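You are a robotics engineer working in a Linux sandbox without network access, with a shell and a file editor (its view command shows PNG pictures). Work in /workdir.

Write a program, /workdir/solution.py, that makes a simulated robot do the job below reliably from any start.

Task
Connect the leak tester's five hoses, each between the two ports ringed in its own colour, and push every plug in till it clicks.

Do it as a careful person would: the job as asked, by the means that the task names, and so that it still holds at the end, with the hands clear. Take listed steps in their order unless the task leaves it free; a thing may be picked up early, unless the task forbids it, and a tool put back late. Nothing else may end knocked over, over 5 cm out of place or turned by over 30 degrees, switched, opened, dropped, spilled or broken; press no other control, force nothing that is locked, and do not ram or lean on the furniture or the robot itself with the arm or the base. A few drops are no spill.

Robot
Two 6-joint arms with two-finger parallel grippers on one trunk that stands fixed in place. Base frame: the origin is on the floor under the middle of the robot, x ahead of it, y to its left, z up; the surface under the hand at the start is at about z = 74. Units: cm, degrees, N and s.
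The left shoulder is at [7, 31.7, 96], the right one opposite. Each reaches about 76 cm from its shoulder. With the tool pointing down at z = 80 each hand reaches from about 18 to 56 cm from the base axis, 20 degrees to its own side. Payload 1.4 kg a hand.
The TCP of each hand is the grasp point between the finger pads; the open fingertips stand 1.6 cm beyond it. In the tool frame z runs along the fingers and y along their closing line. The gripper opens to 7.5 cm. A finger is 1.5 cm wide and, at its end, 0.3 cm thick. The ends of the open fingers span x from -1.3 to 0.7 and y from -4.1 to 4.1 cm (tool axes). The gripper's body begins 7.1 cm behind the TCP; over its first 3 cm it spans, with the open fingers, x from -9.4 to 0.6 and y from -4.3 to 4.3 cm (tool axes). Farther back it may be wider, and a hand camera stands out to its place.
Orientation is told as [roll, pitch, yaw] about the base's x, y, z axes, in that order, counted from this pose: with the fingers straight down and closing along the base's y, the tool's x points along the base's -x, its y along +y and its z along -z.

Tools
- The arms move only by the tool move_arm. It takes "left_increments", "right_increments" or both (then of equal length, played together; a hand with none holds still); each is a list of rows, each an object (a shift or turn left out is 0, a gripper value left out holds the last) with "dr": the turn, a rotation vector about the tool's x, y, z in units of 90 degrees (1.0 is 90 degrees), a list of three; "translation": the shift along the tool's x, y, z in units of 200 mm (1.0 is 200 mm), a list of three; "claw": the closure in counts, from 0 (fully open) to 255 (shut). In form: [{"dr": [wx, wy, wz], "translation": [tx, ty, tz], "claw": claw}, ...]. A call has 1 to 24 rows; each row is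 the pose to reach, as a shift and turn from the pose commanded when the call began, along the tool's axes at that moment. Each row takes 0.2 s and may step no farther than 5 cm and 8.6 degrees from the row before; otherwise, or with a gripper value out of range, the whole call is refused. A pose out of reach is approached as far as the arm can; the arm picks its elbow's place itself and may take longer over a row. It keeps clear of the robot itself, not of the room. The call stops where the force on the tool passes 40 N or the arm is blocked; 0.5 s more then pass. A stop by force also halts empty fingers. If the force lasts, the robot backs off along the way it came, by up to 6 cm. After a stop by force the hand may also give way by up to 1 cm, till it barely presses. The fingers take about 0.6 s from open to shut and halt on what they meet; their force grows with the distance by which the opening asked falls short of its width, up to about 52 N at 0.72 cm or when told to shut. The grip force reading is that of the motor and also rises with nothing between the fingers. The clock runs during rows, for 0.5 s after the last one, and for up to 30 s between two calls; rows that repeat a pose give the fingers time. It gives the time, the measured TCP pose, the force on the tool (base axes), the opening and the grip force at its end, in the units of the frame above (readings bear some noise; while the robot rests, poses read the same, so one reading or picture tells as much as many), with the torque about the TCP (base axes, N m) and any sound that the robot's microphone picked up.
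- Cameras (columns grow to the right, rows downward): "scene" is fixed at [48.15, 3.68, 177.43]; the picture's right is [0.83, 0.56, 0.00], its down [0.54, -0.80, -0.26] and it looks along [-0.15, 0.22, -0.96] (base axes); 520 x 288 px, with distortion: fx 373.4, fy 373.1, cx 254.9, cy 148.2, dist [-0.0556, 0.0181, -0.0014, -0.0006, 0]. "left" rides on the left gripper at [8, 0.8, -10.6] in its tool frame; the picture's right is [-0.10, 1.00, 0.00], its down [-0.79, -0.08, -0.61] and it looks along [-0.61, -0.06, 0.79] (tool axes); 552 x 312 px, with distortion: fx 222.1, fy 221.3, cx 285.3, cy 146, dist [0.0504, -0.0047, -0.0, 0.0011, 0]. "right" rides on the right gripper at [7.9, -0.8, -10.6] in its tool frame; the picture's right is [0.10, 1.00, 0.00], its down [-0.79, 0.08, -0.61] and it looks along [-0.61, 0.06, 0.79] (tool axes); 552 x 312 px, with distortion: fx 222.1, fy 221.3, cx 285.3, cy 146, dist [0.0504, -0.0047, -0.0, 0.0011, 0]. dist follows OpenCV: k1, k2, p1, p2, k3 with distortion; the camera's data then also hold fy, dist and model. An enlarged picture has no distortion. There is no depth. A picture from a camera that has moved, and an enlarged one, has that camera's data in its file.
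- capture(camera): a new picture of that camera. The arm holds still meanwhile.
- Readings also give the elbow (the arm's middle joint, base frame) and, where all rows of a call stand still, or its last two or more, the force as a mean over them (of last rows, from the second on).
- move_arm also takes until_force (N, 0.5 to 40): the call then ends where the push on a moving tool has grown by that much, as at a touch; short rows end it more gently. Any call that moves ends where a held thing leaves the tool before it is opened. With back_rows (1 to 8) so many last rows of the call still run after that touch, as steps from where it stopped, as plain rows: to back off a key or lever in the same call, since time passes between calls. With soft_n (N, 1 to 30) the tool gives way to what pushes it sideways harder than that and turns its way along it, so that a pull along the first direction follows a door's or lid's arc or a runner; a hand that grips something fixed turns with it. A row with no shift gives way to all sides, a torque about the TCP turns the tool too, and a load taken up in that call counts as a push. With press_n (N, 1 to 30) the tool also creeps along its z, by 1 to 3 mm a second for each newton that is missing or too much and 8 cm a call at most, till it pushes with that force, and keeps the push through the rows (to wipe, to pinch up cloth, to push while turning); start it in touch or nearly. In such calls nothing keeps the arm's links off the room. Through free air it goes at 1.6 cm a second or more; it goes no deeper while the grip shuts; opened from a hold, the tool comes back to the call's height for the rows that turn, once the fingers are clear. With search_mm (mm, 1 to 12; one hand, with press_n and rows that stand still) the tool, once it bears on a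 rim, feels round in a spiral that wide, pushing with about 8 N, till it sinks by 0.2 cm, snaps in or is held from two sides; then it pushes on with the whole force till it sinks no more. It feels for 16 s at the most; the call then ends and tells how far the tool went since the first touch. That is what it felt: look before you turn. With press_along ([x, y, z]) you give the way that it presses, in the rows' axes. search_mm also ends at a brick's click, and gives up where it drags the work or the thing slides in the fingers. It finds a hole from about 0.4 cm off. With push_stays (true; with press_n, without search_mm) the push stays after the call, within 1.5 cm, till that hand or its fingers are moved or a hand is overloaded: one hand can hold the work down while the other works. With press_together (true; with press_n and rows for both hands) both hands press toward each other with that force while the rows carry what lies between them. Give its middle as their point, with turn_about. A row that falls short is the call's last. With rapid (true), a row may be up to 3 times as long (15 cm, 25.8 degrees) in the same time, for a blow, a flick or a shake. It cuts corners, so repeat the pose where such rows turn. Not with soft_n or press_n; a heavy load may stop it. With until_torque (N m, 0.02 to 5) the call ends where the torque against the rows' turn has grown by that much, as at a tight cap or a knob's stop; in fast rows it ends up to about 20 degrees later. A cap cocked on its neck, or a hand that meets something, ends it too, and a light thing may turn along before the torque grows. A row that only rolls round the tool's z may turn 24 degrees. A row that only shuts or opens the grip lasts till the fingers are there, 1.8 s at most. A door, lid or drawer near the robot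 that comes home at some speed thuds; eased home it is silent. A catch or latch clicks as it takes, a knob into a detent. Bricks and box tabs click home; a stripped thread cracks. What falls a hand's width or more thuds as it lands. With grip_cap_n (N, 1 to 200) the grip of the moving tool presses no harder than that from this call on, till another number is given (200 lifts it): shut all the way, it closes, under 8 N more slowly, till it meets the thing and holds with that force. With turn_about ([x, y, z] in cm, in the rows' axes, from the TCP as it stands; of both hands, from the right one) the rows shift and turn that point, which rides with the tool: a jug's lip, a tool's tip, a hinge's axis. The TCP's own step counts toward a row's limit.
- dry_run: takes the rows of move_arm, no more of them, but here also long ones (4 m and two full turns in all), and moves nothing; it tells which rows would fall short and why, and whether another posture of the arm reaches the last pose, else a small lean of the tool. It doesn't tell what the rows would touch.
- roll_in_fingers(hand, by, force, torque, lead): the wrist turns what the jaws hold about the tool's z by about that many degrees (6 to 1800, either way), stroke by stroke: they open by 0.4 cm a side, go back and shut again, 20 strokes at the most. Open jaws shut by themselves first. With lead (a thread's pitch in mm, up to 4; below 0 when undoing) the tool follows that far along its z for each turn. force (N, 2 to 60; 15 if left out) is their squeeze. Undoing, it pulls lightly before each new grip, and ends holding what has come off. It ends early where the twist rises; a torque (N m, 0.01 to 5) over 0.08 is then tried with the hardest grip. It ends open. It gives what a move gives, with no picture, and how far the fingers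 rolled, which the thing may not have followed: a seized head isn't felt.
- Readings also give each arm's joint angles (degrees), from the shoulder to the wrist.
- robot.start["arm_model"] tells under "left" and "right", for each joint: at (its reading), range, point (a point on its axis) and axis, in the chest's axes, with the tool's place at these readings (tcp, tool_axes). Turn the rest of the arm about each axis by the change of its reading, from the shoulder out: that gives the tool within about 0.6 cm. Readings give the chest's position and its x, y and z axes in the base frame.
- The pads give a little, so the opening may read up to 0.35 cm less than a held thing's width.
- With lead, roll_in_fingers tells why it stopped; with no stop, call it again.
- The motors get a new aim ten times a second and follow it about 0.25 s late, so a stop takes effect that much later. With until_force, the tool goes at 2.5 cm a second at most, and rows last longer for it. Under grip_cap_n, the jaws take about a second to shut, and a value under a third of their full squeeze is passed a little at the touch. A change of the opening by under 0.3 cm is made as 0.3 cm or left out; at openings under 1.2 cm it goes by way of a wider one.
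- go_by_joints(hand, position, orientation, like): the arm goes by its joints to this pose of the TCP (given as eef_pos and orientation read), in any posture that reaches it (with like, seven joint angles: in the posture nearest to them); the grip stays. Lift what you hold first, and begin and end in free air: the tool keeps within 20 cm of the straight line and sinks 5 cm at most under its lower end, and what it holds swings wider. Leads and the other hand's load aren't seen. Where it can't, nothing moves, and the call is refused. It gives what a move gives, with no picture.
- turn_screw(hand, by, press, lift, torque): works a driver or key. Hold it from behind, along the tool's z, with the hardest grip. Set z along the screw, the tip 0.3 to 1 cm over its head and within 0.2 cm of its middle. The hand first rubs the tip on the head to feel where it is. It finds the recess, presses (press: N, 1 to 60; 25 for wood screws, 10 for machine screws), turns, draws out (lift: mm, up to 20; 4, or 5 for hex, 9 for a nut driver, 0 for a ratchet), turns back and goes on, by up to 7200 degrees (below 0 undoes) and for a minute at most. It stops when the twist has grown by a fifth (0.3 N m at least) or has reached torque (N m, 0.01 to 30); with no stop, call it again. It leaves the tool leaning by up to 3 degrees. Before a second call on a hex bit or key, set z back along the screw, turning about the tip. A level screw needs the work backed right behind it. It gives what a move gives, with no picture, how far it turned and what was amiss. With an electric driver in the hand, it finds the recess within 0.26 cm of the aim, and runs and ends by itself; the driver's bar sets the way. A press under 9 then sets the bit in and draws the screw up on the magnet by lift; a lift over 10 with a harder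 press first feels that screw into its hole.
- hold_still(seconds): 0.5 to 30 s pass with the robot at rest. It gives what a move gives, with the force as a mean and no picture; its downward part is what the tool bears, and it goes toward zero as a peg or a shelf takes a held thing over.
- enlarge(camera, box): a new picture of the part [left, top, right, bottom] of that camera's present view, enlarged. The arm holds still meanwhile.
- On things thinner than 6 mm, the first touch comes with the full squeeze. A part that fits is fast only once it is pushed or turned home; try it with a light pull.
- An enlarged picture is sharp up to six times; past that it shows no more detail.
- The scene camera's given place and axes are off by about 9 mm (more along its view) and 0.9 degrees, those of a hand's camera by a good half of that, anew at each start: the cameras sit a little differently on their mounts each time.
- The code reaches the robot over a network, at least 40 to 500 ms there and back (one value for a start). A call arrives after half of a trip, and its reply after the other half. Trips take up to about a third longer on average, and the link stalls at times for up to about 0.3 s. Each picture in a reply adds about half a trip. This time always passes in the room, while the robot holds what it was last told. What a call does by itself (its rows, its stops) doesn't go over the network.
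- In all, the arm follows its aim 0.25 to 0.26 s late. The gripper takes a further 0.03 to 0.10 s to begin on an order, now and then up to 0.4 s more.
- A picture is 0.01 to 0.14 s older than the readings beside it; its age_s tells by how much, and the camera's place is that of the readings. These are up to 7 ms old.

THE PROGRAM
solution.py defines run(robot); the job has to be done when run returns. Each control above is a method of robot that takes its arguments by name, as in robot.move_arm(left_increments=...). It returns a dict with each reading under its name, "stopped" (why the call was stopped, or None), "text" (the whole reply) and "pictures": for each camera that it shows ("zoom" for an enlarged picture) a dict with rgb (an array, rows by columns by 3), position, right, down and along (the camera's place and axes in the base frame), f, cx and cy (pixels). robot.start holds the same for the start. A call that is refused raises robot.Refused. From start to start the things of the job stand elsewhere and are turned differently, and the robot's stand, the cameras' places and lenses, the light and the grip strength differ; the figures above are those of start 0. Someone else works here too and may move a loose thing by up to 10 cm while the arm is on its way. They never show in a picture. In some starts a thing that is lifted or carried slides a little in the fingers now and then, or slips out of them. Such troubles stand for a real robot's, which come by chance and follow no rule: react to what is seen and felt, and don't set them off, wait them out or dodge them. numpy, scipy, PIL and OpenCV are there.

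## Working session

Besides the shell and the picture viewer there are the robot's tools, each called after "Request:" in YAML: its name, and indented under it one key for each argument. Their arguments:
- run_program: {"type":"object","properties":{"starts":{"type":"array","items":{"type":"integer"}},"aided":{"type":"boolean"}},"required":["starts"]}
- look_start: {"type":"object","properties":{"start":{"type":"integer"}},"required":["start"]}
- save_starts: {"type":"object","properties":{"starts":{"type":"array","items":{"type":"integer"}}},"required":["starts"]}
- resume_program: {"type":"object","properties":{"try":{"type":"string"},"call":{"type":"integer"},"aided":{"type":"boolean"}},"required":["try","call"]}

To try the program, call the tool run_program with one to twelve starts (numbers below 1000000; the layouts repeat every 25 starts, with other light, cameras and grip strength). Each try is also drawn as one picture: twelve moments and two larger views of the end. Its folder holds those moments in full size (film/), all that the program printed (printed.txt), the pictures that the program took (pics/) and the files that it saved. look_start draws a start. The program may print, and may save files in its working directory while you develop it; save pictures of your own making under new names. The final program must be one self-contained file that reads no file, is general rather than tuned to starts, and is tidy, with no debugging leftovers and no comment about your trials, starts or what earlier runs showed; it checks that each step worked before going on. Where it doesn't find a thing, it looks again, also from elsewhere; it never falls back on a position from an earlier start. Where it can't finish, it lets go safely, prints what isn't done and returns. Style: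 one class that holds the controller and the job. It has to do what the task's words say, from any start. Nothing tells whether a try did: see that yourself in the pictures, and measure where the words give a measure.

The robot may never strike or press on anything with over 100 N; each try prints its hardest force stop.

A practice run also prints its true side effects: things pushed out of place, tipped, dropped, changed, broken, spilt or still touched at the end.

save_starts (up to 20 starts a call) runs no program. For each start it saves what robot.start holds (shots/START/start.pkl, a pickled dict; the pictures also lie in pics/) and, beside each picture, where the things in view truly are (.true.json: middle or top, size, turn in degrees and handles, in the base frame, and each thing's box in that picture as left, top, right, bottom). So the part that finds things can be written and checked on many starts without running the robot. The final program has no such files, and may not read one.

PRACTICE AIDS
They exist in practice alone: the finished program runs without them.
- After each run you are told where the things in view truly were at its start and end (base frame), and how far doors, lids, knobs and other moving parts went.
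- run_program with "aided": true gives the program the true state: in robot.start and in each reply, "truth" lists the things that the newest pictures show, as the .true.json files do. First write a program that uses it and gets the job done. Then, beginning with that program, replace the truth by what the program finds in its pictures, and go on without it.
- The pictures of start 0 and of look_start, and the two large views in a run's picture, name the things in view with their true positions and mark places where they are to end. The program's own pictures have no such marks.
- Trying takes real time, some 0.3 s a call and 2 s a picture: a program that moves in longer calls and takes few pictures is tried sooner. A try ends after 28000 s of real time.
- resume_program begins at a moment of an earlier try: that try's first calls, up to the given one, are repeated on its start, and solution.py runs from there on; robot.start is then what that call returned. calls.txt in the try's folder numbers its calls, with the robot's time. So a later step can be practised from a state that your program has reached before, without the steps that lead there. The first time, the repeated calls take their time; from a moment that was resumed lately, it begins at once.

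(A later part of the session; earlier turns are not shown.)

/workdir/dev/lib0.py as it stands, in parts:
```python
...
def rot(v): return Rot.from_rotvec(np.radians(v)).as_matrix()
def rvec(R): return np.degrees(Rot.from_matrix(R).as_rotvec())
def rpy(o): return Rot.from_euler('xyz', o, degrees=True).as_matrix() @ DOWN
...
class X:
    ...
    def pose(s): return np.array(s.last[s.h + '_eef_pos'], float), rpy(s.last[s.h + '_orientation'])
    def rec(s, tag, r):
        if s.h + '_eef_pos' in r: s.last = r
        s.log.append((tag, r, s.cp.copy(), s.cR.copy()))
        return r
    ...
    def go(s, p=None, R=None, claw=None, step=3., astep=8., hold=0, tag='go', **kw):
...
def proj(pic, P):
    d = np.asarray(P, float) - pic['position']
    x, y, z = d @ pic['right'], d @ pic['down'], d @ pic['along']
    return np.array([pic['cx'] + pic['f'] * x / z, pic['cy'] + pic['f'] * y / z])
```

```bash
cd /workdir; cat > dev/t4.py <<'E'
import sys;sys.path.insert(0,'dev')
from lib0 import *
from scipy.optimize import least_squares
D=pickle.load(open('tmp/D.pkl','rb'))
def camR(pic):
    R=np.stack([pic['right'],pic['down'],pic['along']],1);u,_,v=np.linalg.svd(R);return u@v
def pose_of(d,pose): return rot(pose[:3])@camR(d['pic']),d['pic']['position']-[d['c0'][0]-8,d['c0'][1]+2.5,78.6]+pose[3:]
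def res_img(d,pose,G,rad=1.61):
    R,C=pose_of(d,pose);pic=d['pic'];out=[]
    for k,ep in d['obs']:
        ray=np.c_[(ep[:,0]-pic['cx'])/pic['f'],(ep[:,1]-pic['cy'])/pic['f'],np.ones(len(ep))]@R.T
        t=(G[k,2]-C[2])/ray[:,2];P=C+ray*t[:,None]
        out.append((np.linalg.norm(P[:,:2]-G[k,:2],axis=1)-rad)*pic['f']/t)
    return np.concatenate(out)
def GG(a,h): return np.array([[0,7*(k-2),0] for k in range(5)]+[[a,7*(k-2),h] for k in range(5)],float)
G0=GG(7.5,1)
def cent(d,pose):
    R,C=pose_of(d,pose);pic=d['pic']
    X=(G0[[o[0] for o in d['obs']]]-C)@R
    return (X[:,:2]/X[:,2:]*pic['f']+[pic['cx'],pic['cy']]-np.array([o[1].mean(0) for o in d['obs']])).ravel()
for d in D:
    p=least_squares(lambda p:cent(d,p),np.zeros(6)).x
    s=least_squares(lambda p:res_img(d,p,G0),p,loss='soft_l1',f_scale=.3)
    s2=least_squares(lambda p:res_img(d,p[:6],GG(*p[6:8])),np.r_[s.x,7.5,1],loss='soft_l1',f_scale=.3)
    d['R'],d['C']=pose_of(d,s.x);d['rms']=np.std(s.fun)
    print(d['st'],d['i'],len(d['obs']),round(np.std(s.fun),2),s.x,'|',round(np.std(s2.fun),2),s2.x[6:],np.array(d['q']))
pickle.dump(D,open('tmp/D2.pkl','wb'))
E
time python3 dev/t4.py
```

```text
2 2 10 0.16 [-2.74  1.8   2.9   0.97  0.29  0.22] | 0.15 [7.5  0.91] [ -9.3   4.9   0.  103.8  71.1  90.1  -9.3]
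2 4 9 0.18 [-2.74  1.82  2.88  0.99  0.28  0.23] | 0.17 [7.5  0.94] [ -9.3   7.9   0.  113.4  58.   90.1  -9.4]
2 6 9 0.16 [-3.53  0.92  2.91  1.04  0.18  0.  ] | 0.15 [7.51 0.9 ] [-27.1  16.4   0.  109.1  54.5  90.3 -27. ]
2 8 8 0.16 [-1.86  2.28  3.08  1.02  0.57  0.3 ] | 0.15 [7.51 0.9 ] [  9.4  10.2   0.  117.2  53.1  89.8   9.3]
2 10 10 0.17 [-2.71  1.69  2.94  1.02  0.29  0.15] | 0.16 [7.5  0.95] [ -9.8   8.6   0.  114.   57.9  90.1  -9.7]
2 12 8 0.16 [-2.82  1.69  2.93  1.02  0.29  0.16] | 0.15 [7.5  0.92] [-10.7   6.9   0.  125.3  48.3  90.1 -10.6]
2 14 10 0.18 [-1.84  1.53  3.84  1.14  0.54  0.42] | 0.18 [7.51 0.95] [-7.7 34.3  0.  79.6 85.2 92.3 -7.1]
2 16 5 0.11 [-2.9   1.49  2.88  1.66  0.27  0.46] | 0.11 [7.5  0.92] [-14.9  12.2   0.  110.2  58.   89.9  29.7]
2 18 6 0.27 [-2.81  1.38  2.93  2.17  0.62  0.43] | 0.27 [7.49 1.01] [-19.2   6.6   0.  116.6  57.2  89.9  70.3]
2 20 7 0.12 [-1.57  1.06  3.79  2.38  0.88  0.32] | 0.12 [7.48 1.03] [-15.7  27.3   0.   93.5  82.8  96.1  75.6]
2 22 6 0.3 [-2.42  1.06  2.92  1.97  0.64  0.08] | 0.29 [7.46 1.01] [ -7.7   2.8   0.  119.   55.9 109.4  82.1]
2 26 5 0.12 [-2.33  1.65  3.17  1.92  1.02  0.24] | 0.12 [7.49 1.07] [-11.5  51.9   0.   46.7  80.8  90.2  78.4]
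2 28 5 0.24 [-1.27  2.77  3.21  2.13  1.21 -0.19] | 0.22 [7.61 1.25] [ 7.7 39.   0.  71.3 70.5 89.9 97.4]
2 30 5 0.22 [-1.28  1.41  3.07  1.99  1.01 -0.15] | 0.22 [7.47 1.12] [ 12.3  28.    0.   88.1  70.5 114.1 103.8]
2 34 6 0.2 [-2.29  2.6   3.26  0.59  0.83 -0.19] | 0.18 [7.47 1.01] [ -3.5  10.    0.  112.8  57.7  90.  -47.9]
2 36 6 0.2 [-1.93  2.67  3.16  0.54  1.45 -0.59] | 0.2 [7.48 0.97] [ -1.3   3.3   0.  120.   57.   90.  -91. ]
2 38 5 0.91 [-0.6   2.09  3.79  0.51  1.44  0.02] | 0.89 [7.43 0.85] [ -1.3  24.6   0.   97.6  82.2  90.  -91.1]
2 40 6 0.25 [-2.42  2.78  2.84  0.54  1.14 -0.7 ] | 0.24 [7.49 0.96] [ -13.4    6.1    0.   115.8   63.6   71.  -104.5]
2 42 4 0.26 [-2.09  2.77  2.97  0.58  1.57 -0.68] | 0.26 [7.57 1.13] [ -1.2  22.9   0.   94.9  61.9  89.6 -91.4]
2 44 6 0.3 [-2.2   2.81  3.11  0.48  1.82 -0.71] | 0.3 [7.47 1.04] [ -0.6  47.5   0.   54.8  77.   89.6 -90.7]
2 46 4 0.21 [-3.12  1.88  3.02  0.54  1.48 -0.86] | 0.2 [7.59 1.  ] [ -19.8   45.     0.    61.7   74.2   89.9 -109.7]
2 48 4 0.39 [-2.9   2.45  2.82  0.56  0.99 -0.83] | 0.39 [7.55 1.06] [ -25.6   36.8    0.    74.4   80.5   68.1 -117.6]
2 50 10 0.16 [-2.8   1.75  3.14  0.99  0.4   0.17] | 0.16 [7.5  0.94] [ -9.8   9.1   0.  113.7  57.4  89.8 -10. ]
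2 52 10 0.15 [-2.77  1.67  3.06  0.96  0.3   0.17] | 0.14 [7.5  0.93] [ -9.8   6.4   0.  103.6  70.8  89.8  -9.8]
13 2 9 0.17 [ 0.71  2.71 -0.02  0.64  0.53  0.72] | 0.16 [7.48 1.05] [ -9.9   5.9   0.  102.8  71.4  90.1  -9.9]
13 4 8 0.15 [0.75 2.78 0.01 0.65 0.48 0.75] | 0.14 [7.48 1.02] [ -9.6   8.3   0.  113.3  58.1  90.1  -9.6]
13 6 10 0.22 [-0.3   3.08 -0.28  0.92  0.22  0.75] | 0.22 [7.48 1.05] [-26.9  16.1   0.  109.   55.1  90.4 -26.7]
13 8 7 0.2 [ 1.67  1.99 -0.07  0.51  0.73  0.6 ] | 0.19 [7.47 1.05] [  9.5  10.    0.  117.1  53.3  89.8   9.4]
13 10 9 0.14 [ 0.75  2.62 -0.23  0.7   0.4   0.7 ] | 0.14 [7.49 1.02] [ -9.4   9.2   0.  114.1  57.3  90.1  -9.2]
13 12 10 0.3 [ 0.67  2.7  -0.28  0.65  0.45  0.71] | 0.3 [7.51 0.98] [-10.4   7.4   0.  126.   47.3  90.1 -10.2]
13 14 10 0.1 [ 1.05  2.47 -0.41  1.16  0.39  1.  ] | 0.1 [7.52 0.87] [-7.7 33.9  0.  80.3 85.  92.1 -7.2]
13 16 6 0.12 [ 0.32  2.42 -0.28  0.86 -0.18  0.43] | 0.12 [7.51 0.97] [-14.8  11.9   0.  110.2  58.4  90.1  29.4]
13 18 6 0.18 [ 0.17  2.07 -0.35  1.32 -0.4   0.05] | 0.16 [7.47 0.9 ] [-18.8   6.8   0.  116.3  57.5  90.1  70.4]
13 20 8 0.18 [ 0.75  1.6  -0.53  1.53 -0.26  0.09] | 0.16 [7.46 0.93] [-15.8  27.1   0.   93.9  82.5  95.9  75.6]
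13 22 5 0.14 [ 0.6   1.49 -0.04  1.16 -0.17 -0.25] | 0.14 [7.51 1.  ] [ -7.4   2.5   0.  119.5  55.8 109.4  82.2]
13 24 5 0.14 [ 0.48  2.14 -0.24  1.42 -0.48 -0.11] | 0.13 [7.48 0.91] [-14.2  25.4   0.   91.2  62.7  90.3  76.1]
13 26 6 0.14 [ 0.79  1.97 -0.03  1.33 -0.46 -0.16] | 0.14 [7.46 0.98] [-11.6  50.3   0.   49.8  79.2  90.3  78.5]
13 28 5 0.21 [ 1.7   1.78  0.03  1.2  -0.1  -0.54] | 0.21 [7.5  1.04] [ 7.3 38.7  0.  71.9 70.3 90.  97.3]
13 30 5 0.15 [ 1.61  0.71 -0.47  1.09 -0.07 -0.42] | 0.15 [7.53 1.05] [ 11.9  27.6   0.   88.9  69.7 114.2 102.9]
13 32 6 0.1 [ 0.8   2.73 -0.21  0.73  0.38  0.7 ] | 0.1 [7.51 1.06] [ -8.9  12.1   0.  105.9  62.3  90.3  -8.6]
13 34 4 0.14 [2.01 2.87 0.13 0.8  0.8  0.93] | 0.14 [7.52 0.97] [ -3.6   9.9   0.  112.8  57.9  90.  -47.9]
13 36 6 0.17 [2.66 2.99 0.01 1.48 1.06 0.62] | 0.17 [7.54 1.03] [ -1.4   3.5   0.  120.   57.1  90.  -90.6]
13 38 6 0.32 [ 2.64  2.54 -0.96  1.9   1.07  0.76] | 0.33 [7.54 0.98] [ -1.1  24.5   0.   97.8  81.8  90.2 -90.7]
13 40 4 0.13 [ 2.03  3.05 -0.7   1.35  1.19  0.28] | 0.13 [7.53 1.01] [ -13.4    5.8    0.   116.    63.5   71.1 -104.2]
13 42 5 0.2 [ 2.4   2.61 -0.09  1.38  1.    0.68] | 0.2 [7.47 0.91] [ -1.   22.7   0.   95.3  61.6  89.6 -91.2]
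13 44 6 0.31 [ 2.33  2.91 -0.13  1.45  0.82  0.52] | 0.3 [7.58 1.05] [ -1.   47.9   0.   54.4  76.9  89.6 -91.2]
13 46 6 0.17 [ 1.09  3.26 -0.24  1.79  0.65  0.26] | 0.14 [7.59 1.08] [ -20.    44.6    0.    61.7   74.5   89.9 -109.8]
13 48 5 0.21 [ 1.07  3.47 -0.99  1.61  0.8  -0.14] | 0.21 [7.52 1.03] [ -25.6   36.9    0.    74.6   80.5   68.  -117.3]
13 50 9 0.15 [ 0.67  2.66 -0.01  0.63  0.53  0.68] | 0.15 [7.49 1.02] [ -9.5   8.7   0.  113.8  57.5  89.7  -9.6]
13 52 9 0.13 [ 0.71  2.51 -0.04  0.63  0.53  0.63] | 0.13 [7.48 1.03] [ -9.4   5.4   0.  104.   71.2  89.7  -9.6]
8 12 9 0.17 [ 0.38  0.37 -1.88  1.51  0.99 -0.82] | 0.16 [7.5  0.96] [  3.1  25.6   0.  101.6  53.4  89.9   2.7]
8 16 5 0.11 [ 0.42  0.44 -1.87  1.05  1.1  -0.9 ] | 0.11 [7.51 1.01] [  7.8  23.3   0.   99.4  51.9  91.  -36.8]
8 18 6 0.17 [ 0.55  0.38 -1.88  0.56  0.81 -1.04] | 0.15 [7.47 0.95] [ 10.8  17.6   0.  108.2  48.7  91.  -78.8]
8 20 6 0.12 [-0.38 -0.22 -1.73  0.36  0.97 -0.79] | 0.12 [7.48 1.06] [  9.1  38.9   0.   77.6  82.   87.3 -81.2]
8 22 4 0.1 [ 0.42  0.84 -1.59  0.5   1.14 -0.78] | 0.1 [7.48 0.97] [  1.1  16.    0.  109.   49.2  70.6 -88.7]
8 24 4 0.13 [ 0.62  0.34 -1.8   0.56  0.87 -1.16] | 0.12 [7.57 1.1 ] [  8.3  36.9   0.   75.9  60.8  90.7 -82. ]
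8 26 4 0.11 [ 0.67  0.36 -1.6   0.63  1.15 -1.22] | 0.09 [7.56 1.12] [  7.4  67.1   0.   18.1  88.   90.6 -82.6]
8 28 4 0.66 [ 0.49  0.24 -1.52  0.72  1.19 -1.26] | 0.65 [7.48 1.01] [ -10.3   48.9    0.    56.6   69.2   89.2 -100. ]
8 30 4 0.14 [ 0.57  0.97 -1.57  0.69  1.31 -0.83] | 0.13 [7.53 1.08] [ -14.9   37.5    0.    76.2   67.9   64.6 -106.2]
8 34 5 0.1 [ 0.78  0.51 -1.61  1.87  0.58 -0.62] | 0.09 [7.49 1.  ] [ -1.7  18.2   0.  107.7  48.4  89.9  42.6]
8 36 5 0.14 [ 1.23  0.61 -1.53  1.78 -0.06 -0.54] | 0.14 [7.51 1.02] [ -4.3  12.3   0.  115.9  46.   89.7  85.3]
8 38 6 0.13 [ 0.28  0.1  -2.13  1.7  -0.19 -0.88] | 0.14 [7.51 1.  ] [-3.9 32.8  0.  88.4 76.8 90.7 86.2]
8 40 5 0.24 [ 1.31 -0.43 -1.7   1.66 -0.29 -0.4 ] | 0.22 [7.53 0.89] [  6.4  12.6   0.  114.1  50.  110.2  96.5]
8 42 4 0.13 [ 1.17  0.46 -1.59  1.75  0.08 -0.58] | 0.12 [7.54 0.99] [-3.5 30.4  0.  87.1 55.6 89.9 86.6]
8 44 4 0.17 [ 1.15  0.67 -1.92  1.9  -0.14 -0.74] | 0.17 [7.5  0.98] [-3.1 61.   0.  30.5 81.6 89.8 86.8]
8 46 4 0.15 [ 1.1   0.84 -1.87  1.77 -0.06 -0.74] | 0.15 [7.5  0.93] [ 15.   52.2   0.   50.8  71.8  91.2 104.5]
8 48 5 0.25 [ 1.18 -0.26 -1.88  1.71 -0.28 -0.46] | 0.25 [7.5  0.98] [ 20.   40.1   0.   72.   71.5 115.1 111.6]
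8 50 9 0.14 [ 0.53  0.46 -1.67  1.57  1.06 -0.73] | 0.13 [7.51 0.94] [  3.5  16.9   0.  109.6  47.5  90.7   3.8]
8 52 10 0.12 [ 0.52  0.47 -1.72  1.61  1.05 -0.73] | 0.12 [7.51 0.94] [  3.5  11.7   0.  102.6  60.3  90.7   3.8]
real	0m2.383s
user	0m2.504s
sys	0m0.059s
```

```bash
cd /workdir; cat > dev/t5.py <<'E'
import sys;sys.path.insert(0,'dev')
from lib0 import *
from scipy.optimize import least_squares
D=pickle.load(open('tmp/D2.pkl','rb'))
J=[0,1,3,4,5,6]
def camR(pic):
    R=np.stack([pic['right'],pic['down'],pic['along']],1);u,_,v=np.linalg.svd(R);return u@v
def fk(m,q,full=False):
    R=np.eye(3);t=np.zeros(3);ax=[];pt=[]
    for j,a in zip(J,q):
        w=np.array(m['axis'][j]);w/=np.linalg.norm(w);c=np.array(m['point'][j])+[0,0,96]
        ax.append(R@w);pt.append(R@c+t)
        Q=rot(w*(a-m['at'][j]));t=t+R@(c-Q@c);R=R@Q
    A=np.array(m['tool_axes']).T
    p=R@(np.array(m['tcp'])+[0,0,96])+t
    return (p,R@A,np.array(ax),np.array(pt)) if full else (p,R@A)
for st in (2,13,8):
    DD=[d for d in D if d['st']==st and d['rms']<0.5]
    m=DD[0]['model']
    e=[np.r_[fk(m,np.array(d['q'])[J])[0]-d['p'],rvec(fk(m,np.array(d['q'])[J])[1]@rpy(d['o']).T)] for d in DD]
    print(st,'fk vs read',np.mean(e,0),np.std(e,0))
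    for d in DD:
        d['Rt']=rpy(d['o']);d['Rc']=d['Rt'].T@camR(d['pic']);d['tc']=d['Rt'].T@(d['pic']['position']-d['p'])
        p,R,ax,pt=fk(m,np.array(d['q'])[J],True);d['ax']=ax;d['pt']=pt
        W=p-16.6*R[:,2]-4.46*R[:,0]
        ms=[(1.4,(pt[1]+pt[2])/2,2),(1.0,(pt[2]+pt[3])/2,3),(0.45,(pt[3]+pt[4])/2,4),(0.4,W,5),(0.7,W+7*R[:,2],6)]
        d['tau']=np.array([sum(np.cross((c-pt[j])/100,[0,0,-9.81*k])@ax[j] for k,c,n in ms if j<n) for j in range(6)])
    print(np.mean([d['tc'] for d in DD],0),np.std([d['tc'] for d in DD],0))
    def model(v,d):
        dq=v[0:6]+v[16:22]*d['tau']+v[22:28]*np.tanh(d['tau']/0.05)
        p=np.array(d['p']);R=d['Rt']
        for j in range(5,-1,-1):
            Q=rot(d['ax'][j]*dq[j]);p=d['pt'][j]+Q@(p-d['pt'][j]);R=Q@R
        C=p+R@(d['tc']+v[6:9]);Rc=R@rot(v[9:12])@d['Rc']
        T=rot([0,0,v[15]]);t=np.array([d['c0'][0]-8,d['c0'][1]+2.5,78.6])+v[12:15]
        return np.r_[(T.T@(C-t)-d['C'])/0.1,rvec(T.T@Rc@d['R'].T)/0.25]
    for name,sg in [('off',[2]*6+[.4]*3+[.5]*3+[9,9,.01,9]+[1e-4]*12),('off+comp',[2]*6+[.4]*3+[.5]*3+[9,9,.01,9]+[1]*6+[1e-4]*6),('all',[2]*6+[.4]*3+[.5]*3+[9,9,.01,9]+[1]*12)]:
        sg=np.array(sg)
        s=least_squares(lambda v:np.r_[np.concatenate([model(v*sg,d) for d in DD]),v],np.zeros(28));v=s.x*sg
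        E=np.array([model(v,d) for d in DD])*([.1]*3+[.25]*3)
        print(name,'rms',E.std(0),'\n  dq',v[:6],'cam',v[6:12],'T',v[12:16],'\n  comp',v[16:22],'bl',v[22:28])
    for d,e in zip(DD,E): print('   ',d['i'],e,d['tau'])
E
time python3 dev/t5.py
```

```text
2 fk vs read [-0.    0.01  0.    0.    0.    0.  ] [0.02 0.02 0.02 0.02 0.05 0.03]
[  7.91   0.78 -10.63] [0.04 0.07 0.02]
off rms [0.08 0.06 0.08 0.17 0.2  0.14] 
  dq [-0.05  0.23 -0.02  2.11 -2.06  2.11] cam [ 0.32 -0.11  0.14  0.36 -0.12 -0.08] T [-1.78 -1.24  0.   -0.74] 
  comp [ 0.  0.  0.  0.  0. -0.] bl [-0. -0.  0.  0.  0. -0.]
off+comp rms [0.06 0.05 0.08 0.16 0.14 0.14] 
  dq [-0.05 -0.2  -1.13  2.23 -2.07  2.11] cam [ 0.32 -0.11  0.22  0.34 -0.12 -0.08] T [-1.87 -1.25  0.   -0.74] 
  comp [-0.    0.02  0.25  0.62  0.41 -0.  ] bl [-0. -0. -0.  0.  0. -0.]
all rms [0.06 0.05 0.08 0.16 0.13 0.13] 
  dq [-0.05 -0.14 -0.74  2.25 -2.06  2.13] cam [ 0.31 -0.11  0.25  0.34 -0.19 -0.09] T [-1.87 -1.26  0.   -0.72] 
  comp [-0.    0.02  0.2   0.27 -0.62 -0.  ] bl [-0.   -0.04 -0.19  0.1   0.31 -0.1 ]
    2 [ 0.02  0.05 -0.03 -0.    0.1   0.13] [ 0.    5.87  5.15  0.1   0.   -0.  ]
    4 [ 0.01  0.06 -0.05 -0.01  0.04  0.13] [ 0.    6.1   4.95  0.11  0.   -0.  ]
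    6 [-0.04  0.    0.01  0.3   0.11  0.12] [ 0.    7.18  4.81  0.09  0.   -0.  ]
    8 [ 0.06 -0.05  0.06 -0.07  0.19 -0.02] [0.   6.22 4.73 0.08 0.   0.  ]
    10 [-0.01  0.05  0.05 -0.01  0.14  0.12] [ 0.    6.14  4.88  0.08  0.   -0.  ]
    12 [0.02 0.01 0.04 0.08 0.01 0.13] [0.   5.55 4.54 0.08 0.   0.  ]
    14 [ 0.05 -0.05 -0.05 -0.01  0.09 -0.13] [ 0.    9.35  4.61 -0.38 -0.02  0.  ]
    16 [-0.02  0.02 -0.01  0.23 -0.04  0.17] [ 0.    6.67  4.89  0.08 -0.   -0.  ]
    18 [-0.07  0.03 -0.04  0.29 -0.11  0.12] [ 0.    5.83  4.86  0.08 -0.01 -0.  ]
    20 [-0.09 -0.1  -0.04  0.16 -0.   -0.14] [ 0.    8.21  4.35 -0.5  -0.05 -0.  ]
    22 [-0.06  0.02  0.03  0.1  -0.01 -0.2 ] [ 0.    5.38  4.97  0.14 -0.17 -0.  ]
    26 [ 0.13 -0.04 -0.02 -0.04  0.14 -0.16] [ 0.   11.78  5.16  0.1  -0.01  0.  ]
    28 [ 0.04 -0.1   0.26 -0.2  -0.32 -0.14] [ 0.   10.4   5.11  0.07 -0.01 -0.  ]
    30 [ 0.03  0.05  0.07 -0.16 -0.   -0.11] [ 0.    8.83  4.88 -0.08 -0.2  -0.  ]
    34 [-0.02  0.02 -0.03 -0.22 -0.24 -0.2 ] [0.   6.33 4.87 0.08 0.   0.  ]
    36 [ 0.03  0.01 -0.1  -0.31 -0.02 -0.12] [0.   5.34 4.86 0.08 0.01 0.  ]
    40 [-0.02 -0.01  0.02 -0.02 -0.05  0.1 ] [ 0.    5.66  4.77 -0.05  0.16  0.  ]
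    42 [-0.02  0.03 -0.07 -0.15  0.02  0.05] [ 0.    8.29  5.02  0.09  0.01 -0.  ]
    44 [ 0.09 -0.09 -0.11 -0.03  0.1  -0.11] [ 0.   11.38  5.18  0.1   0.01 -0.  ]
    46 [-0.07  0.01 -0.08  0.2   0.2   0.03] [ 0.   11.08  5.13  0.06  0.01  0.  ]
    48 [-0.1   0.1   0.08  0.14 -0.01  0.21] [ 0.    9.87  4.83 -0.2   0.18  0.  ]
    50 [ 0.01 -0.06  0.03  0.08  0.09 -0.09] [0.   6.21 4.88 0.09 0.   0.  ]
    52 [0.04 0.03 0.02 0.07 0.21 0.01] [0.   6.05 5.12 0.07 0.   0.  ]
13 fk vs read [-0.   -0.01  0.   -0.01  0.01  0.03] [0.02 0.02 0.02 0.04 0.07 0.05]
[  7.93   0.79 -10.64] [0.03 0.04 0.02]
off rms [0.08 0.08 0.09 0.22 0.21 0.14] 
  dq [ 0.05 -0.    0.69  1.4   1.73  0.8 ] cam [ 0.64  0.06 -0.44  0.58  0.51 -0.05] T [-1.99 -0.48 -0.    0.87] 
  comp [-0.  0.  0.  0.  0. -0.] bl [ 0.  0.  0.  0.  0. -0.]
off+comp rms [0.07 0.06 0.08 0.21 0.17 0.14] 
  dq [ 0.05 -0.93  0.34  1.58  1.73  0.79] cam [ 0.64  0.06 -0.32  0.59  0.53 -0.05] T [-2.15 -0.5   0.    0.86] 
  comp [-0.    0.07  0.12  0.56  0.47 -0.  ] bl [-0. -0. -0.  0.  0.  0.]
all rms [0.07 0.06 0.08 0.21 0.15 0.14] 
  dq [ 0.05 -0.74  0.39  1.58  1.73  0.82] cam [ 0.63  0.06 -0.29  0.58  0.46 -0.05] T [-2.15 -0.51  0.    0.89] 
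  comp [-0.    0.06  0.08  0.16 -0.57 -0.  ] bl [-0.   -0.18  0.1   0.13  0.31 -0.03]
    2 [ 0.09 -0.07 -0.01  0.1   0.09 -0.08] [ 0.    6.01  5.14  0.09  0.   -0.  ]
    4 [ 0.04 -0.03 -0.03  0.07  0.01 -0.1 ] [ 0.    6.15  4.93  0.1   0.   -0.  ]
    6 [-0.03  0.    0.06  0.35  0.06  0.18] [ 0.    7.15  4.81  0.09  0.   -0.  ]
    8 [ 0.07 -0.01  0.03 -0.16  0.2  -0.02] [0.   6.2  4.74 0.08 0.   0.  ]
    10 [0.01 0.05 0.04 0.09 0.15 0.13] [ 0.    6.21  4.86  0.08  0.   -0.  ]
    12 [0.04 0.03 0.05 0.15 0.02 0.17] [ 0.    5.57  4.48  0.08  0.   -0.  ]
    14 [ 0.02 -0.02 -0.04 -0.    0.1  -0.08] [ 0.    9.3   4.6  -0.39 -0.02 -0.  ]
    16 [-0.    0.08  0.01  0.11 -0.04  0.18] [ 0.    6.63  4.89  0.08 -0.   -0.  ]
    18 [-0.04  0.04 -0.04  0.35 -0.17  0.23] [ 0.    5.86  4.86  0.07 -0.01 -0.  ]
    20 [-0.08 -0.09  0.04  0.05 -0.06 -0.06] [ 0.    8.19  4.35 -0.49 -0.05 -0.  ]
    22 [-0.07 -0.02 -0.01  0.21 -0.11 -0.25] [ 0.    5.33  4.96  0.14 -0.17  0.  ]
    24 [-0.09  0.03  0.02  0.18 -0.14  0.14] [ 0.    8.66  5.05  0.11 -0.01  0.  ]
    26 [ 0.13 -0.09 -0.04 -0.06  0.17 -0.07] [ 0.   11.65  5.17  0.11 -0.01  0.  ]
    28 [-0.01 -0.17  0.21 -0.14 -0.27 -0.17] [ 0.   10.36  5.1   0.06 -0.01 -0.  ]
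    30 [-0.    0.03  0.02 -0.15  0.01 -0.13] [ 0.    8.78  4.88 -0.07 -0.2   0.  ]
    32 [-0.02  0.04  0.02  0.04  0.07  0.12] [ 0.    6.77  5.    0.09 -0.   -0.  ]
    34 [ 0.11  0.13 -0.13 -0.44  0.03 -0.24] [0.   6.32 4.87 0.08 0.01 0.  ]
    36 [-0.13  0.08 -0.05 -0.44 -0.37 -0.14] [0.   5.36 4.85 0.07 0.01 0.  ]
    38 [-0.11  0.01 -0.03 -0.28 -0.16 -0.13] [ 0.    7.79  4.3  -0.51  0.01  0.  ]
    40 [-0.03 -0.01 -0.06 -0.05 -0.04  0.17] [ 0.    5.63  4.78 -0.04  0.16  0.  ]
    42 [ 0.01 -0.   -0.17 -0.15  0.2   0.  ] [ 0.    8.26  5.01  0.1   0.01 -0.  ]
    44 [ 0.06  0.01 -0.12 -0.08  0.12  0.05] [ 0.   11.43  5.18  0.11  0.01 -0.  ]
    46 [-0.08  0.03 -0.02  0.28  0.17  0.08] [ 0.   11.04  5.13  0.07  0.01  0.  ]
    48 [-0.04  0.07  0.14  0.28  0.04  0.14] [ 0.    9.87  4.82 -0.21  0.18  0.  ]
    50 [ 0.06 -0.07  0.05  0.18  0.13 -0.08] [0.   6.17 4.9  0.09 0.   0.  ]
    52 [ 0.1  -0.06  0.09  0.15  0.28 -0.07] [0.   5.92 5.13 0.08 0.   0.  ]
8 fk vs read [ 0.01 -0.01  0.   -0.    0.   -0.02] [0.03 0.03 0.02 0.04 0.06 0.04]
[  7.94  -0.76 -10.72] [0.04 0.03 0.01]
off rms [0.05 0.09 0.05 0.1  0.19 0.13] 
  dq [ 0.02  0.22  0.53 -0.49 -0.69  2.11] cam [-0.52  0.25  0.51  0.21  0.27  0.07] T [-1.16 -0.27 -0.   -0.34] 
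  comp [-0.  0.  0.  0.  0. -0.] bl [-0. -0.  0.  0.  0. -0.]
off+comp rms [0.04 0.08 0.03 0.09 0.1  0.13] 
  dq [ 0.02 -0.45  0.3  -0.4  -0.69  2.12] cam [-0.51  0.25  0.64  0.21  0.26  0.06] T [-1.25 -0.27  0.   -0.35] 
  comp [-0.    0.04  0.07  0.71  0.39 -0.  ] bl [ 0. -0.  0.  0.  0.  0.]
all rms [0.04 0.08 0.03 0.08 0.1  0.13] 
  dq [ 0.02 -0.38  0.31 -0.41 -0.69  2.11] cam [-0.51  0.25  0.66  0.21  0.23  0.06] T [-1.25 -0.28  0.   -0.34] 
  comp [-0.    0.04  0.05  0.37 -0.05 -0.  ] bl [ 0.   -0.09  0.08  0.12  0.14 -0.02]
    12 [0.06 0.03 0.03 0.06 0.14 0.06] [0.   8.37 4.73 0.08 0.   0.  ]
    16 [-0.01  0.09  0.    0.11 -0.03  0.1 ] [ 0.    8.35  5.03  0.23 -0.   -0.  ]
    18 [-0.07  0.06  0.02  0.04 -0.2   0.12] [ 0.    7.47  4.93  0.23 -0.   -0.  ]
    20 [-0.   -0.05  0.03  0.06 -0.02 -0.09] [ 0.    9.86  4.57 -0.37  0.03  0.  ]
    22 [-0.02 -0.03  0.    0.08 -0.04 -0.13] [ 0.    7.28  4.96  0.23  0.17 -0.  ]
    24 [-0.01  0.08  0.05 -0.01 -0.04  0.04] [ 0.   10.31  5.26  0.25  0.   -0.  ]
    26 [ 0.06 -0.13  0.03 -0.05  0.03 -0.16] [ 0.   12.82  5.07  0.26  0.   -0.  ]
    30 [-0.06 -0.05  0.06 -0.   -0.11 -0.16] [ 0.   10.17  5.04  0.05  0.21 -0.  ]
    34 [ 0.04 -0.08  0.01  0.15  0.06 -0.12] [ 0.    7.56  4.94  0.24 -0.    0.  ]
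    36 [-0.04 -0.04 -0.05 -0.07 -0.21 -0.18] [ 0.    6.64  4.85  0.23 -0.    0.  ]
    38 [-0.06  0.12 -0.03 -0.05 -0.07  0.12] [ 0.    9.04  4.48 -0.36 -0.01 -0.  ]
    40 [ 0.02  0.03 -0.02 -0.08  0.2   0.02] [ 0.    6.67  4.84  0.17 -0.17  0.  ]
    42 [ 0.03 -0.12 -0.07  0.04  0.08 -0.1 ] [ 0.    9.45  5.19  0.26 -0.01  0.  ]
    44 [ 0.02  0.16 -0.01  0.06  0.01  0.23] [ 0.   12.58  5.22  0.26 -0.    0.  ]
    46 [-0.04  0.03 -0.05 -0.09  0.02  0.15] [ 0.   11.94  5.29  0.22 -0.02  0.  ]
    48 [-0.    0.04 -0.01 -0.04  0.    0.14] [ 0.   10.44  5.02 -0.   -0.21  0.  ]
    50 [ 0.05 -0.06  0.02  0.16  0.08 -0.09] [ 0.    7.37  4.92  0.24 -0.01 -0.  ]
    52 [ 0.03 -0.06 -0.01  0.15  0.05 -0.04] [ 0.    6.92  5.22  0.23 -0.01 -0.  ]
real	0m4.104s
user	0m4.199s
sys	0m0.056s
```

```bash
cd /workdir; cat > dev/kin.py <<'E'
class Arm:
    """Kinematics of one arm, from the robot's arm model."""
    JOINTS = [0, 1, 3, 4, 5, 6]

    def __init__(self, model, chest):
        j = self.JOINTS
        self.at = np.array(model['at'], float)[j]
        self.limits = np.array(model['range'], float)[j]
        self.points = np.array(model['point'], float)[j] + chest
        axes = np.array(model['axis'], float)[j]
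        self.axes = axes / np.linalg.norm(axes, axis=1)[:, None]
        self.tcp = np.array(model['tcp'], float) + chest
        u, _, v = np.linalg.svd(np.array(model['tool_axes'], float).T)
        self.tool = u @ v
        self.K = np.array([[[0, -a[2], a[1]], [a[2], 0, -a[0]], [-a[1], a[0], 0]] for a in self.axes])
        self.K2 = self.K @ self.K

    def fk(self, q, full=False):
        a = np.radians(q - self.at)
        Q = np.eye(3) + np.sin(a)[:, None, None] * self.K + (1 - np.cos(a))[:, None, None] * self.K2
        R, t, axes, points = np.eye(3), np.zeros(3), [], []
        for j in range(6):
            axes.append(R @ self.axes[j])
            points.append(R @ self.points[j] + t)
            R = R @ Q[j]
            t = points[-1] - R @ self.points[j]
        pose = R @ self.tcp + t, R @ self.tool
        return pose + (np.array(axes), np.array(points)) if full else pose

    def ik(self, p, R, q):
        q = np.array(q, float)
        for _ in range(30):
            p0, R0, axes, points = self.fk(q, True)
            e = np.r_[p - p0, 20 * np.radians(rvec(R @ R0.T))]
            if abs(e).max() < 1e-3: break
            Jm = np.r_[np.cross(axes, p0 - points).T, 20 * axes.T]
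            d = np.degrees(np.linalg.solve(Jm.T @ Jm + 0.01 * np.eye(6), Jm.T @ e))
            q += d * min(1, 25 / abs(d).max())
        return q
E
cat > dev/t6.py <<'E'
import sys;sys.path.insert(0,'dev')
from lib0 import *
exec(open('dev/kin.py').read())
for st in (2,13):
    L=pickle.load(open(f'runs/005_start{st}/log.pkl','rb'))
    A=Arm(L[0][1]['arm_model']['left'],np.array([0,0,96.]))
    qp=A.at
    for tag,r,cp,cR in L:
        if tag=='go':
            q=np.array(r['left_joint angles'])[A.JOINTS]
            qc=A.ik(cp,cR,q); qm=A.ik(np.array(r['left_eef_pos']),rpy(r['left_orientation']),q)
            print(qm-qc,'moved',(qm-qp).round(1),'F',r['left_ft_force']);qp=qm
    print()
E
python3 dev/t6.py
```

```text
[ 0.32 -0.96  0.86 -0.11  0.07  0.32] moved [-4.2  8.4 -6.4 -2.   0.  -4.2] F [-0.6, -0.3, 0.0]
[ 0.28 -0.58 -0.55  0.41  0.08  0.28] moved [ -0.    3.1   9.5 -13.1   0.   -0. ] F [0.3, -0.2, 1.5]
[-0.05 -0.25  0.42 -0.13  0.36  0.05] moved [-17.7   8.4  -4.2  -3.4   0.3 -17.6] F [-0.9, -0.7, -1.6]
[-0.21  0.05  0.27  0.06 -0.16 -0.31] moved [36.5 -6.2  8.  -1.5 -0.5 36.3] F [0.1, 0.7, -0.6]
[-0.09  0.08  0.07  0.34  0.08  0.01] moved [-19.2  -1.5  -3.2   4.9   0.2 -19. ] F [-0.8, 0.6, 0.3]
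[ 0.01  0.82 -1.39  1.07  0.09  0.11] moved [-1.  -1.7 11.3 -9.6  0.  -1. ] F [0.3, 0.0, -0.3]
[-0.37 -0.03 -0.64 -0.11 -0.24 -0.2 ] moved [  3.   27.4 -45.6  36.9   2.2   3.5] F [-0.9, 0.1, -0.8]
[ 0.22  0.76 -0.29 -0.08 -0.11 -0.28] moved [ -7.1 -22.1  30.6 -27.2  -2.4  36.7] F [1.0, -0.3, 0.4]
[ 0.07  0.62 -0.25 -0.02 -0.09 -0.43] moved [-4.3 -5.6  6.4 -0.8  0.  40.7] F [0.7, 0.1, -0.8]
[-0.29 -0.37 -0.01 -0.16 -0.34 -0.36] moved [  3.4  20.7 -23.1  25.7   6.2   5.2] F [-1.2, 0.0, -0.4]
[-0.42  0.8  -0.85  0.43 -0.45 -0.17] moved [  8.  -24.5  25.6 -27.   13.3   6.5] F [0.5, 0.0, -0.4]
[ 0.22 -0.44  0.09 -0.33  0.24  0.22] moved [ -6.3  22.8 -28.3   7.  -19.1  -6.1] F [-0.9, 0.6, 0.2]
[-0.2  -0.05 -1.17  0.57  0.17 -0.31] moved [  2.5  26.2 -44.   17.8  -0.1   2.4] F [-2.6, -0.6, -0.8]
[ 0.25  0.82 -0.56  0.53 -0.1  -0.05] moved [ 19.2 -12.9  24.6 -10.2  -0.3  19. ] F [1.2, 0.2, 1.1]
[ 0.1   1.13 -0.84  0.63 -0.31  0.38] moved [  4.7 -10.9  16.8  -0.   24.2   6.5] F [1.5, -0.3, -0.8]
[ 0.14  0.43  0.11 -0.38  0.23  0.14] moved [ -21.3  -16.1   17.7   -8.   -23.9 -112.8] F [0.9, -0.4, -0.4]
[ 0.13  0.64 -0.18 -0.04  0.02  0.73] moved [  5.4  -2.    7.1  -4.8  -0.2 -39. ] F [1.2, 0.8, -0.2]
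[ 0.05  0.66 -0.41  0.05  0.    0.35] moved [  2.2  -6.6   7.2  -0.7  -0.  -43.1] F [1.4, -0.3, 0.3]
[-0.27 -0.75  0.41 -0.35 -0.44 -0.27] moved [ -0.1  21.2 -22.4  25.2  -0.   -0.3] F [-2.0, -0.5, -0.1]
[ 0.21  0.78 -0.6   0.41  0.35  0.01] moved [-12.1 -18.5  18.2 -18.6 -19.1 -13.3] F [1.1, 0.9, -0.6]
[-0.28 -0.69  0.53 -0.13 -0.41 -0.48] moved [ 12.2  16.8 -21.   -1.6  18.7  13.1] F [-0.9, 0.1, -0.9]
[ 0.12 -0.93  0.68 -0.35 -0.41  0.03] moved [  0.6  24.8 -40.3  15.2  -0.    0.7] F [-1.8, -0.6, 0.1]
[ 0.09  0.34  0.89 -0.34 -0.11  0.18] moved [-19.2  -2.7   7.2  -3.    0.3 -19.1] F [0.3, -0.6, -0.4]
[ 0.4   0.63 -0.24 -0.19  0.43  0.65] moved [ -5.7  -8.   12.5   6.4 -21.8  -7.9] F [-0.3, -0.6, 0.3]
[-0.12  0.61 -0.22 -0.16 -0.16 -0.32] moved [ 15.8 -27.7  39.3 -23.1  21.7 107.7] F [1.3, 0.0, 0.4]
[-0.12  0.57  0.6  -0.34 -0.16 -0.12] moved [  0.   -2.7 -10.1  13.4   0.    0.2] F [-0.8, 1.2, 0.3]

[-0.24 -0.01 -0.13  0.22  0.12 -0.34] moved [ 9.7 -0.1  2.4 -1.9 -0.2 10.2] F [-0.3, 0.8, 0.9]
[ 0.12 -0.26 -0.61  0.54  0.15  0.02] moved [  0.4   2.4  10.4 -13.3   0.    0.4] F [-0.4, 0.5, 0.2]
[ 0.12 -0.46  0.34  0.39  0.36  0.32] moved [-17.4   7.9  -4.2  -3.    0.2 -17.1] F [-0.4, -1.0, -0.5]
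[-0.11 -0.14  0.15  0.37 -0.16 -0.31] moved [36.5 -6.1  8.  -1.7 -0.5 36.1] F [-0.5, 0.6, 0.5]
[ 0.27  0.65  0.24 -0.3   0.1   0.47] moved [-18.9  -0.8  -2.9   3.9   0.3 -18.5] F [-0.9, -0.8, -0.8]
[ 0.31  1.35 -0.67  0.01  0.12  0.51] moved [ -1.   -1.8  11.9 -10.    0.   -1. ] F [1.5, 0.4, -0.7]
[-0.4  -0.39  0.01 -0.27 -0.38 -0.31] moved [  2.7  26.5 -45.7  37.8   2.    3. ] F [-0.8, 0.5, -0.4]
[ 0.3   0.48 -0.22  0.15  0.11 -0.5 ] moved [ -7.  -22.   30.  -26.8  -2.   36.6] F [0.9, 1.1, 0.0]
[ 0.4   0.84 -0.56  0.32  0.11 -0.4 ] moved [-4.  -5.1  6.  -0.7 -0.  41. ] F [0.1, 0.1, -0.5]
[-0.34 -0.47  0.28 -0.4  -0.56 -0.4 ] moved [  3.   20.4 -22.5  25.1   5.8   5.1] F [-0.8, -0.4, -1.3]
[-0.12  0.5  -0.41  0.29 -0.45 -0.18] moved [  8.4 -24.8  25.8 -26.9  13.5   6.5] F [1.7, 0.3, 0.4]
[ 0.03 -0.7   0.55 -0.55  0.34  0.33] moved [ -6.8  22.9 -28.3   6.9 -19.   -6. ] F [-1.1, -0.7, -0.1]
[-0.27 -1.6   1.93 -1.1   0.25 -0.28] moved [  2.6  24.9 -41.4  16.4  -0.1   2.3] F [-2.0, 0.5, -0.1]
[-0.09  0.57  0.02  0.31 -0.01 -0.19] moved [ 18.9 -11.6  22.1  -8.8  -0.3  18.8] F [1.5, -0.2, 0.5]
[-0.31  0.79 -0.12 -0.14 -0.21 -0.6 ] moved [  4.6 -11.   16.9  -0.6  24.2   5.6] F [1.8, -0.2, 0.4]
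[ 0.08  0.59  0.24 -0.47  0.26  0.38] moved [ -20.9  -15.6   17.1   -7.3  -23.9 -111.5] F [-0.3, 0.2, -0.1]
[-0.02  0.67 -0.26  0.16  0.03  0.68] moved [  5.4  -2.1   6.9  -4.5  -0.2 -39.2] F [1.1, 0.8, -1.0]
[-0.18  0.86 -0.45  0.09  0.01  0.62] moved [  2.1  -6.5   7.3  -0.8  -0.  -42.8] F [0.3, -0.1, 0.3]
[-0.08 -0.67  0.49 -0.61 -0.23  0.25] moved [  0.4  21.1 -22.3  24.9   0.2  -0. ] F [0.1, 0.8, 0.2]
[ 0.23  0.48 -0.45  0.33  0.5   0.29] moved [-12.3 -18.9  18.3 -18.4 -19.1 -13.5] F [0.3, -0.1, 0.2]
[-0.08 -0.88  0.96 -0.56 -0.41 -0.28] moved [ 12.4  16.9 -20.7  -2.   18.5  13. ] F [-1.2, 0.4, 0.0]
[-0.28 -0.59  0.35 -0.45 -0.41 -0.47] moved [  0.   25.3 -41.   15.5  -0.    0. ] F [-1.8, 0.0, 0.0]
[-0.09 -0.02  0.86 -0.04 -0.14  0.1 ] moved [-19.   -3.4   7.5  -2.6   0.3 -18.6] F [-0.1, 0.3, -0.2]
[ 0.46  0.59  0.03 -0.32  0.36  0.94] moved [ -5.5  -7.7  12.8   6.  -21.8  -7.5] F [1.8, 1.1, -0.4]
[ 0.19  0.21 -0.04 -0.03 -0.28 -0.01] moved [ 16.1 -28.1  39.2 -22.9  21.7 107.7] F [1.0, 0.6, -0.2]
[ 0.21 -0.51  1.06  0.01 -0.31  0.01] moved [ 0.  -3.4 -9.8 13.6 -0.   0. ] F [-0.6, 0.3, -0.4]
```

```bash
cd /workdir; cat > dev/lib1.py <<'E'
LOG = []
def say(*a): LOG.append(' '.join(str(x) for x in a))
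def unit(v): v = np.asarray(v, float); return v / np.linalg.norm(v)
UP = np.array([0, 0, 1.])
def frame(z, x):
    z = unit(z); x = unit(x - z * (z @ x)); return np.stack([x, np.cross(z, x), z], 1)
def lean(heading, tilt):
    """heading: direction (deg) of the camera side; tilt>0: fingers point towards heading"""
    h = np.array([np.cos(np.radians(heading)), np.sin(np.radians(heading)), 0]); t = np.radians(tilt)
    return frame(h * np.sin(t) - UP * np.cos(t), h * np.cos(t) + UP * np.sin(t))
class Y(X):
    def __init__(s, robot, hand, dq, model=None):
        X.__init__(s, robot, hand)
        s.A = Arm(model or robot.start['arm_model'][hand], np.array([0, 0, 96.])); s.dq = np.array(dq)
    def q(s): return s.A.ik(*s.pose(), np.array(s.last[s.h + '_joint angles'])[s.A.JOINTS])
    def true(s): return s.A.fk(s.q() + s.dq)
    def show(s, tag, t0=None):
        p, R = s.true(); r = s.last; h = s.h
        say(len(s.log), tag, 'clk', r['clock'], 'true', p, 'lag', s.pose()[0] - s.cp, 'F', r[h + '_ft_force'], 'op', r[h + '_opening'], r[h+'_gripper_force'], 'q', s.q().round(0), r['stopped'], [l for l in r['text'].split('\n') if not l.startswith(('left', 'right', 'chest', 'clock', 'truth'))])
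    def to(s, p=None, R=None, fix=0, **kw):
        p0, R0 = s.true(); p = p0 if p is None else np.array(p, float); R = R0 if R is None else R
        q = s.q() + s.dq
        for f in np.linspace(0, 1, 8)[1:]: q = s.A.ik(p0 + (p - p0) * f, R0 @ rot(rvec(R0.T @ R) * f), q)
        pr, Rr = s.A.fk(q - s.dq)
        r = s.go(pr, Rr, **kw)
        for i in range(fix):
            pm, Rm = s.pose()
            if np.linalg.norm(pm - pr) < 0.08: break
            r = s.go(s.cp + pr - pm, Rr @ Rm.T @ s.cR, tag='fix')
        return r
    def by(s, d, **kw): return s.go(s.cp + np.array(d, float), **kw)
    def grip(s, width, **kw):
        return s.go(claw=int(np.clip(255 * (1 - width / 7.5), 0, 255)), tag='grip', **kw)
    def cap(s, cam=None, tag='cap'):
        r = s.rec(tag, s.r.capture(camera=cam or s.h)); s.tr(r); return r
    def zoom(s, box, cam=None, tag='zoom'):
        r = s.rec(tag, s.r.enlarge(camera=cam or s.h, box=[int(b) for b in box])); s.tr(r); return r
    def tr(s, r):
        say('   ', len(s.log), [(t['centre'], t.get('tilt')) for t in r.get('truth', []) if t['name'] in getattr(s, 'watch', ())])
    def side(s, P, w=60):
        u, v = proj(s.scene, P); return s.zoom([max(0, u - w), max(0, v - w * .56), min(520, u + w), min(288, v + w * .56)], 'scene')
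    def save(s):
        X.save(s); open('log.txt', 'w').write('\n'.join(LOG) + '\n')
E
cat > dev/e1.py <<'E'
def run(robot):
    x = Y(robot, 'left', [0, 0.23, -0.02, 2.11, -2.06, 2.11]); x.scene = robot.start['pictures']['scene']; x.watch = ['blue plug']
    try:
        x.to([40, 33, 92], lean(-90, 0), claw=140)
        for d in ([.15, 0, 0], [0, .15, 0], [0, 0, .2]):
            for sgn in [1] * 4 + [-1] * 7 + [1] * 3: x.by(np.array(d) * sgn, tag='step')
        R = lean(-90, 20)
        G = np.array([50.6, 28.9 + 0.5, 74.7])
        tcp = G - R @ [-0.3, 0, 1.1]
        x.to(tcp + [0, 0, 4], R, fix=1)
        x.cap()
        x.to(tcp + [0, 0, 1], R, step=1, fix=1)
        x.zoom([200, 80, 380, 180])
        x.by([0, 0, -2], step=.25, until_force=4)
        x.side(G)
        x.grip(0, hold=3)
        x.zoom([200, 80, 380, 180]); x.side(G)
        x.to(tcp + [0, 0, 8], R, step=1.5)
        x.zoom([200, 80, 380, 180]); x.side(G + [0, 10, 4], 110)
        x.to(tcp + [0, 0, 18], R, step=1.5)
        x.side(G + [0, 10, 9], 130)
        x.to(tcp + [0, 0, 18], lean(-90, -30), step=1.5)
        x.side(G + [0, 10, 9], 130); x.cap()
    finally: x.save()
E
cat dev/lib0.py dev/kin.py dev/lib1.py dev/e1.py | sed 's/print(r\[.text.\]); s.cp/s.cp/' > solution.py
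```

```text
(no output)
```

Request:
run_program:
  starts: [2]
  aided: true

```text
start 2: the program ran to its end; ended at 60 s after 62 calls; force stops 0; side effects: leak plug blue chamber is still touched; picture: runs/006_start2/film.png
truly, at the start (base frame, cm): blue hose middle [51.1, 45.2, 74.4]; blue plug middle [51.8, 61.5, 74.7], turned 178.0 degrees; blue plug middle [50.6, 28.9, 74.7], turned -1.0 degrees; red hose middle [67.5, 36.1, 74.7]; red plug middle [69.6, 52.3, 74.7], turned -13.0 degrees; red plug middle [66.6, 19.8, 74.7], turned -179.0 degrees; white hose middle [67.7, 47.8, 74.4]; white plug middle [61.8, 63.1, 74.7], turned 19.0 degrees; white plug middle [73.5, 32.6, 74.7], turned -159.0 degrees; green hose middle [57.2, 23.4, 74.4]; green plug middle [54.6, 39.5, 74.7], turned 4.0 degrees; green plug middle [61.8, 7.8, 74.7], turned -159.0 degrees; yellow hose middle [61.9, 14.9, 74.4]; yellow plug middle [56.8, 30.4, 74.7], turned -162.0 degrees; yellow plug middle [67.6, -0.4, 74.7], turned 20.0 degrees; leak tester middle [35.2, 33.7, 76.8], turned -90.0 degrees
truly, at the end (base frame, cm): blue hose middle [50.3, 41.9, 88.5]; blue plug middle [49.1, 51.7, 76.0], turned -98.0 degrees; blue plug middle [51.3, 30.0, 92.0], turned -76.0 degrees; red hose middle [67.5, 36.1, 74.7]; red plug middle [69.6, 52.3, 74.7], turned -13.0 degrees; red plug middle [66.6, 19.8, 74.7], turned -179.0 degrees; white hose middle [67.7, 47.8, 74.4]; white plug middle [61.8, 63.1, 74.7], turned 19.0 degrees; white plug middle [73.5, 32.6, 74.7], turned -159.0 degrees; green hose middle [57.2, 23.4, 74.4]; green plug middle [54.6, 39.5, 74.7], turned 4.0 degrees; green plug middle [61.8, 7.8, 74.7], turned -159.0 degrees; yellow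 hose middle [61.9, 14.9, 74.4]; yellow plug middle [56.8, 30.4, 74.7], turned -162.0 degrees; yellow plug middle [67.6, -0.4, 74.7], turned 20.0 degrees; leak tester middle [35.2, 33.7, 76.8], turned -90.0 degrees
```

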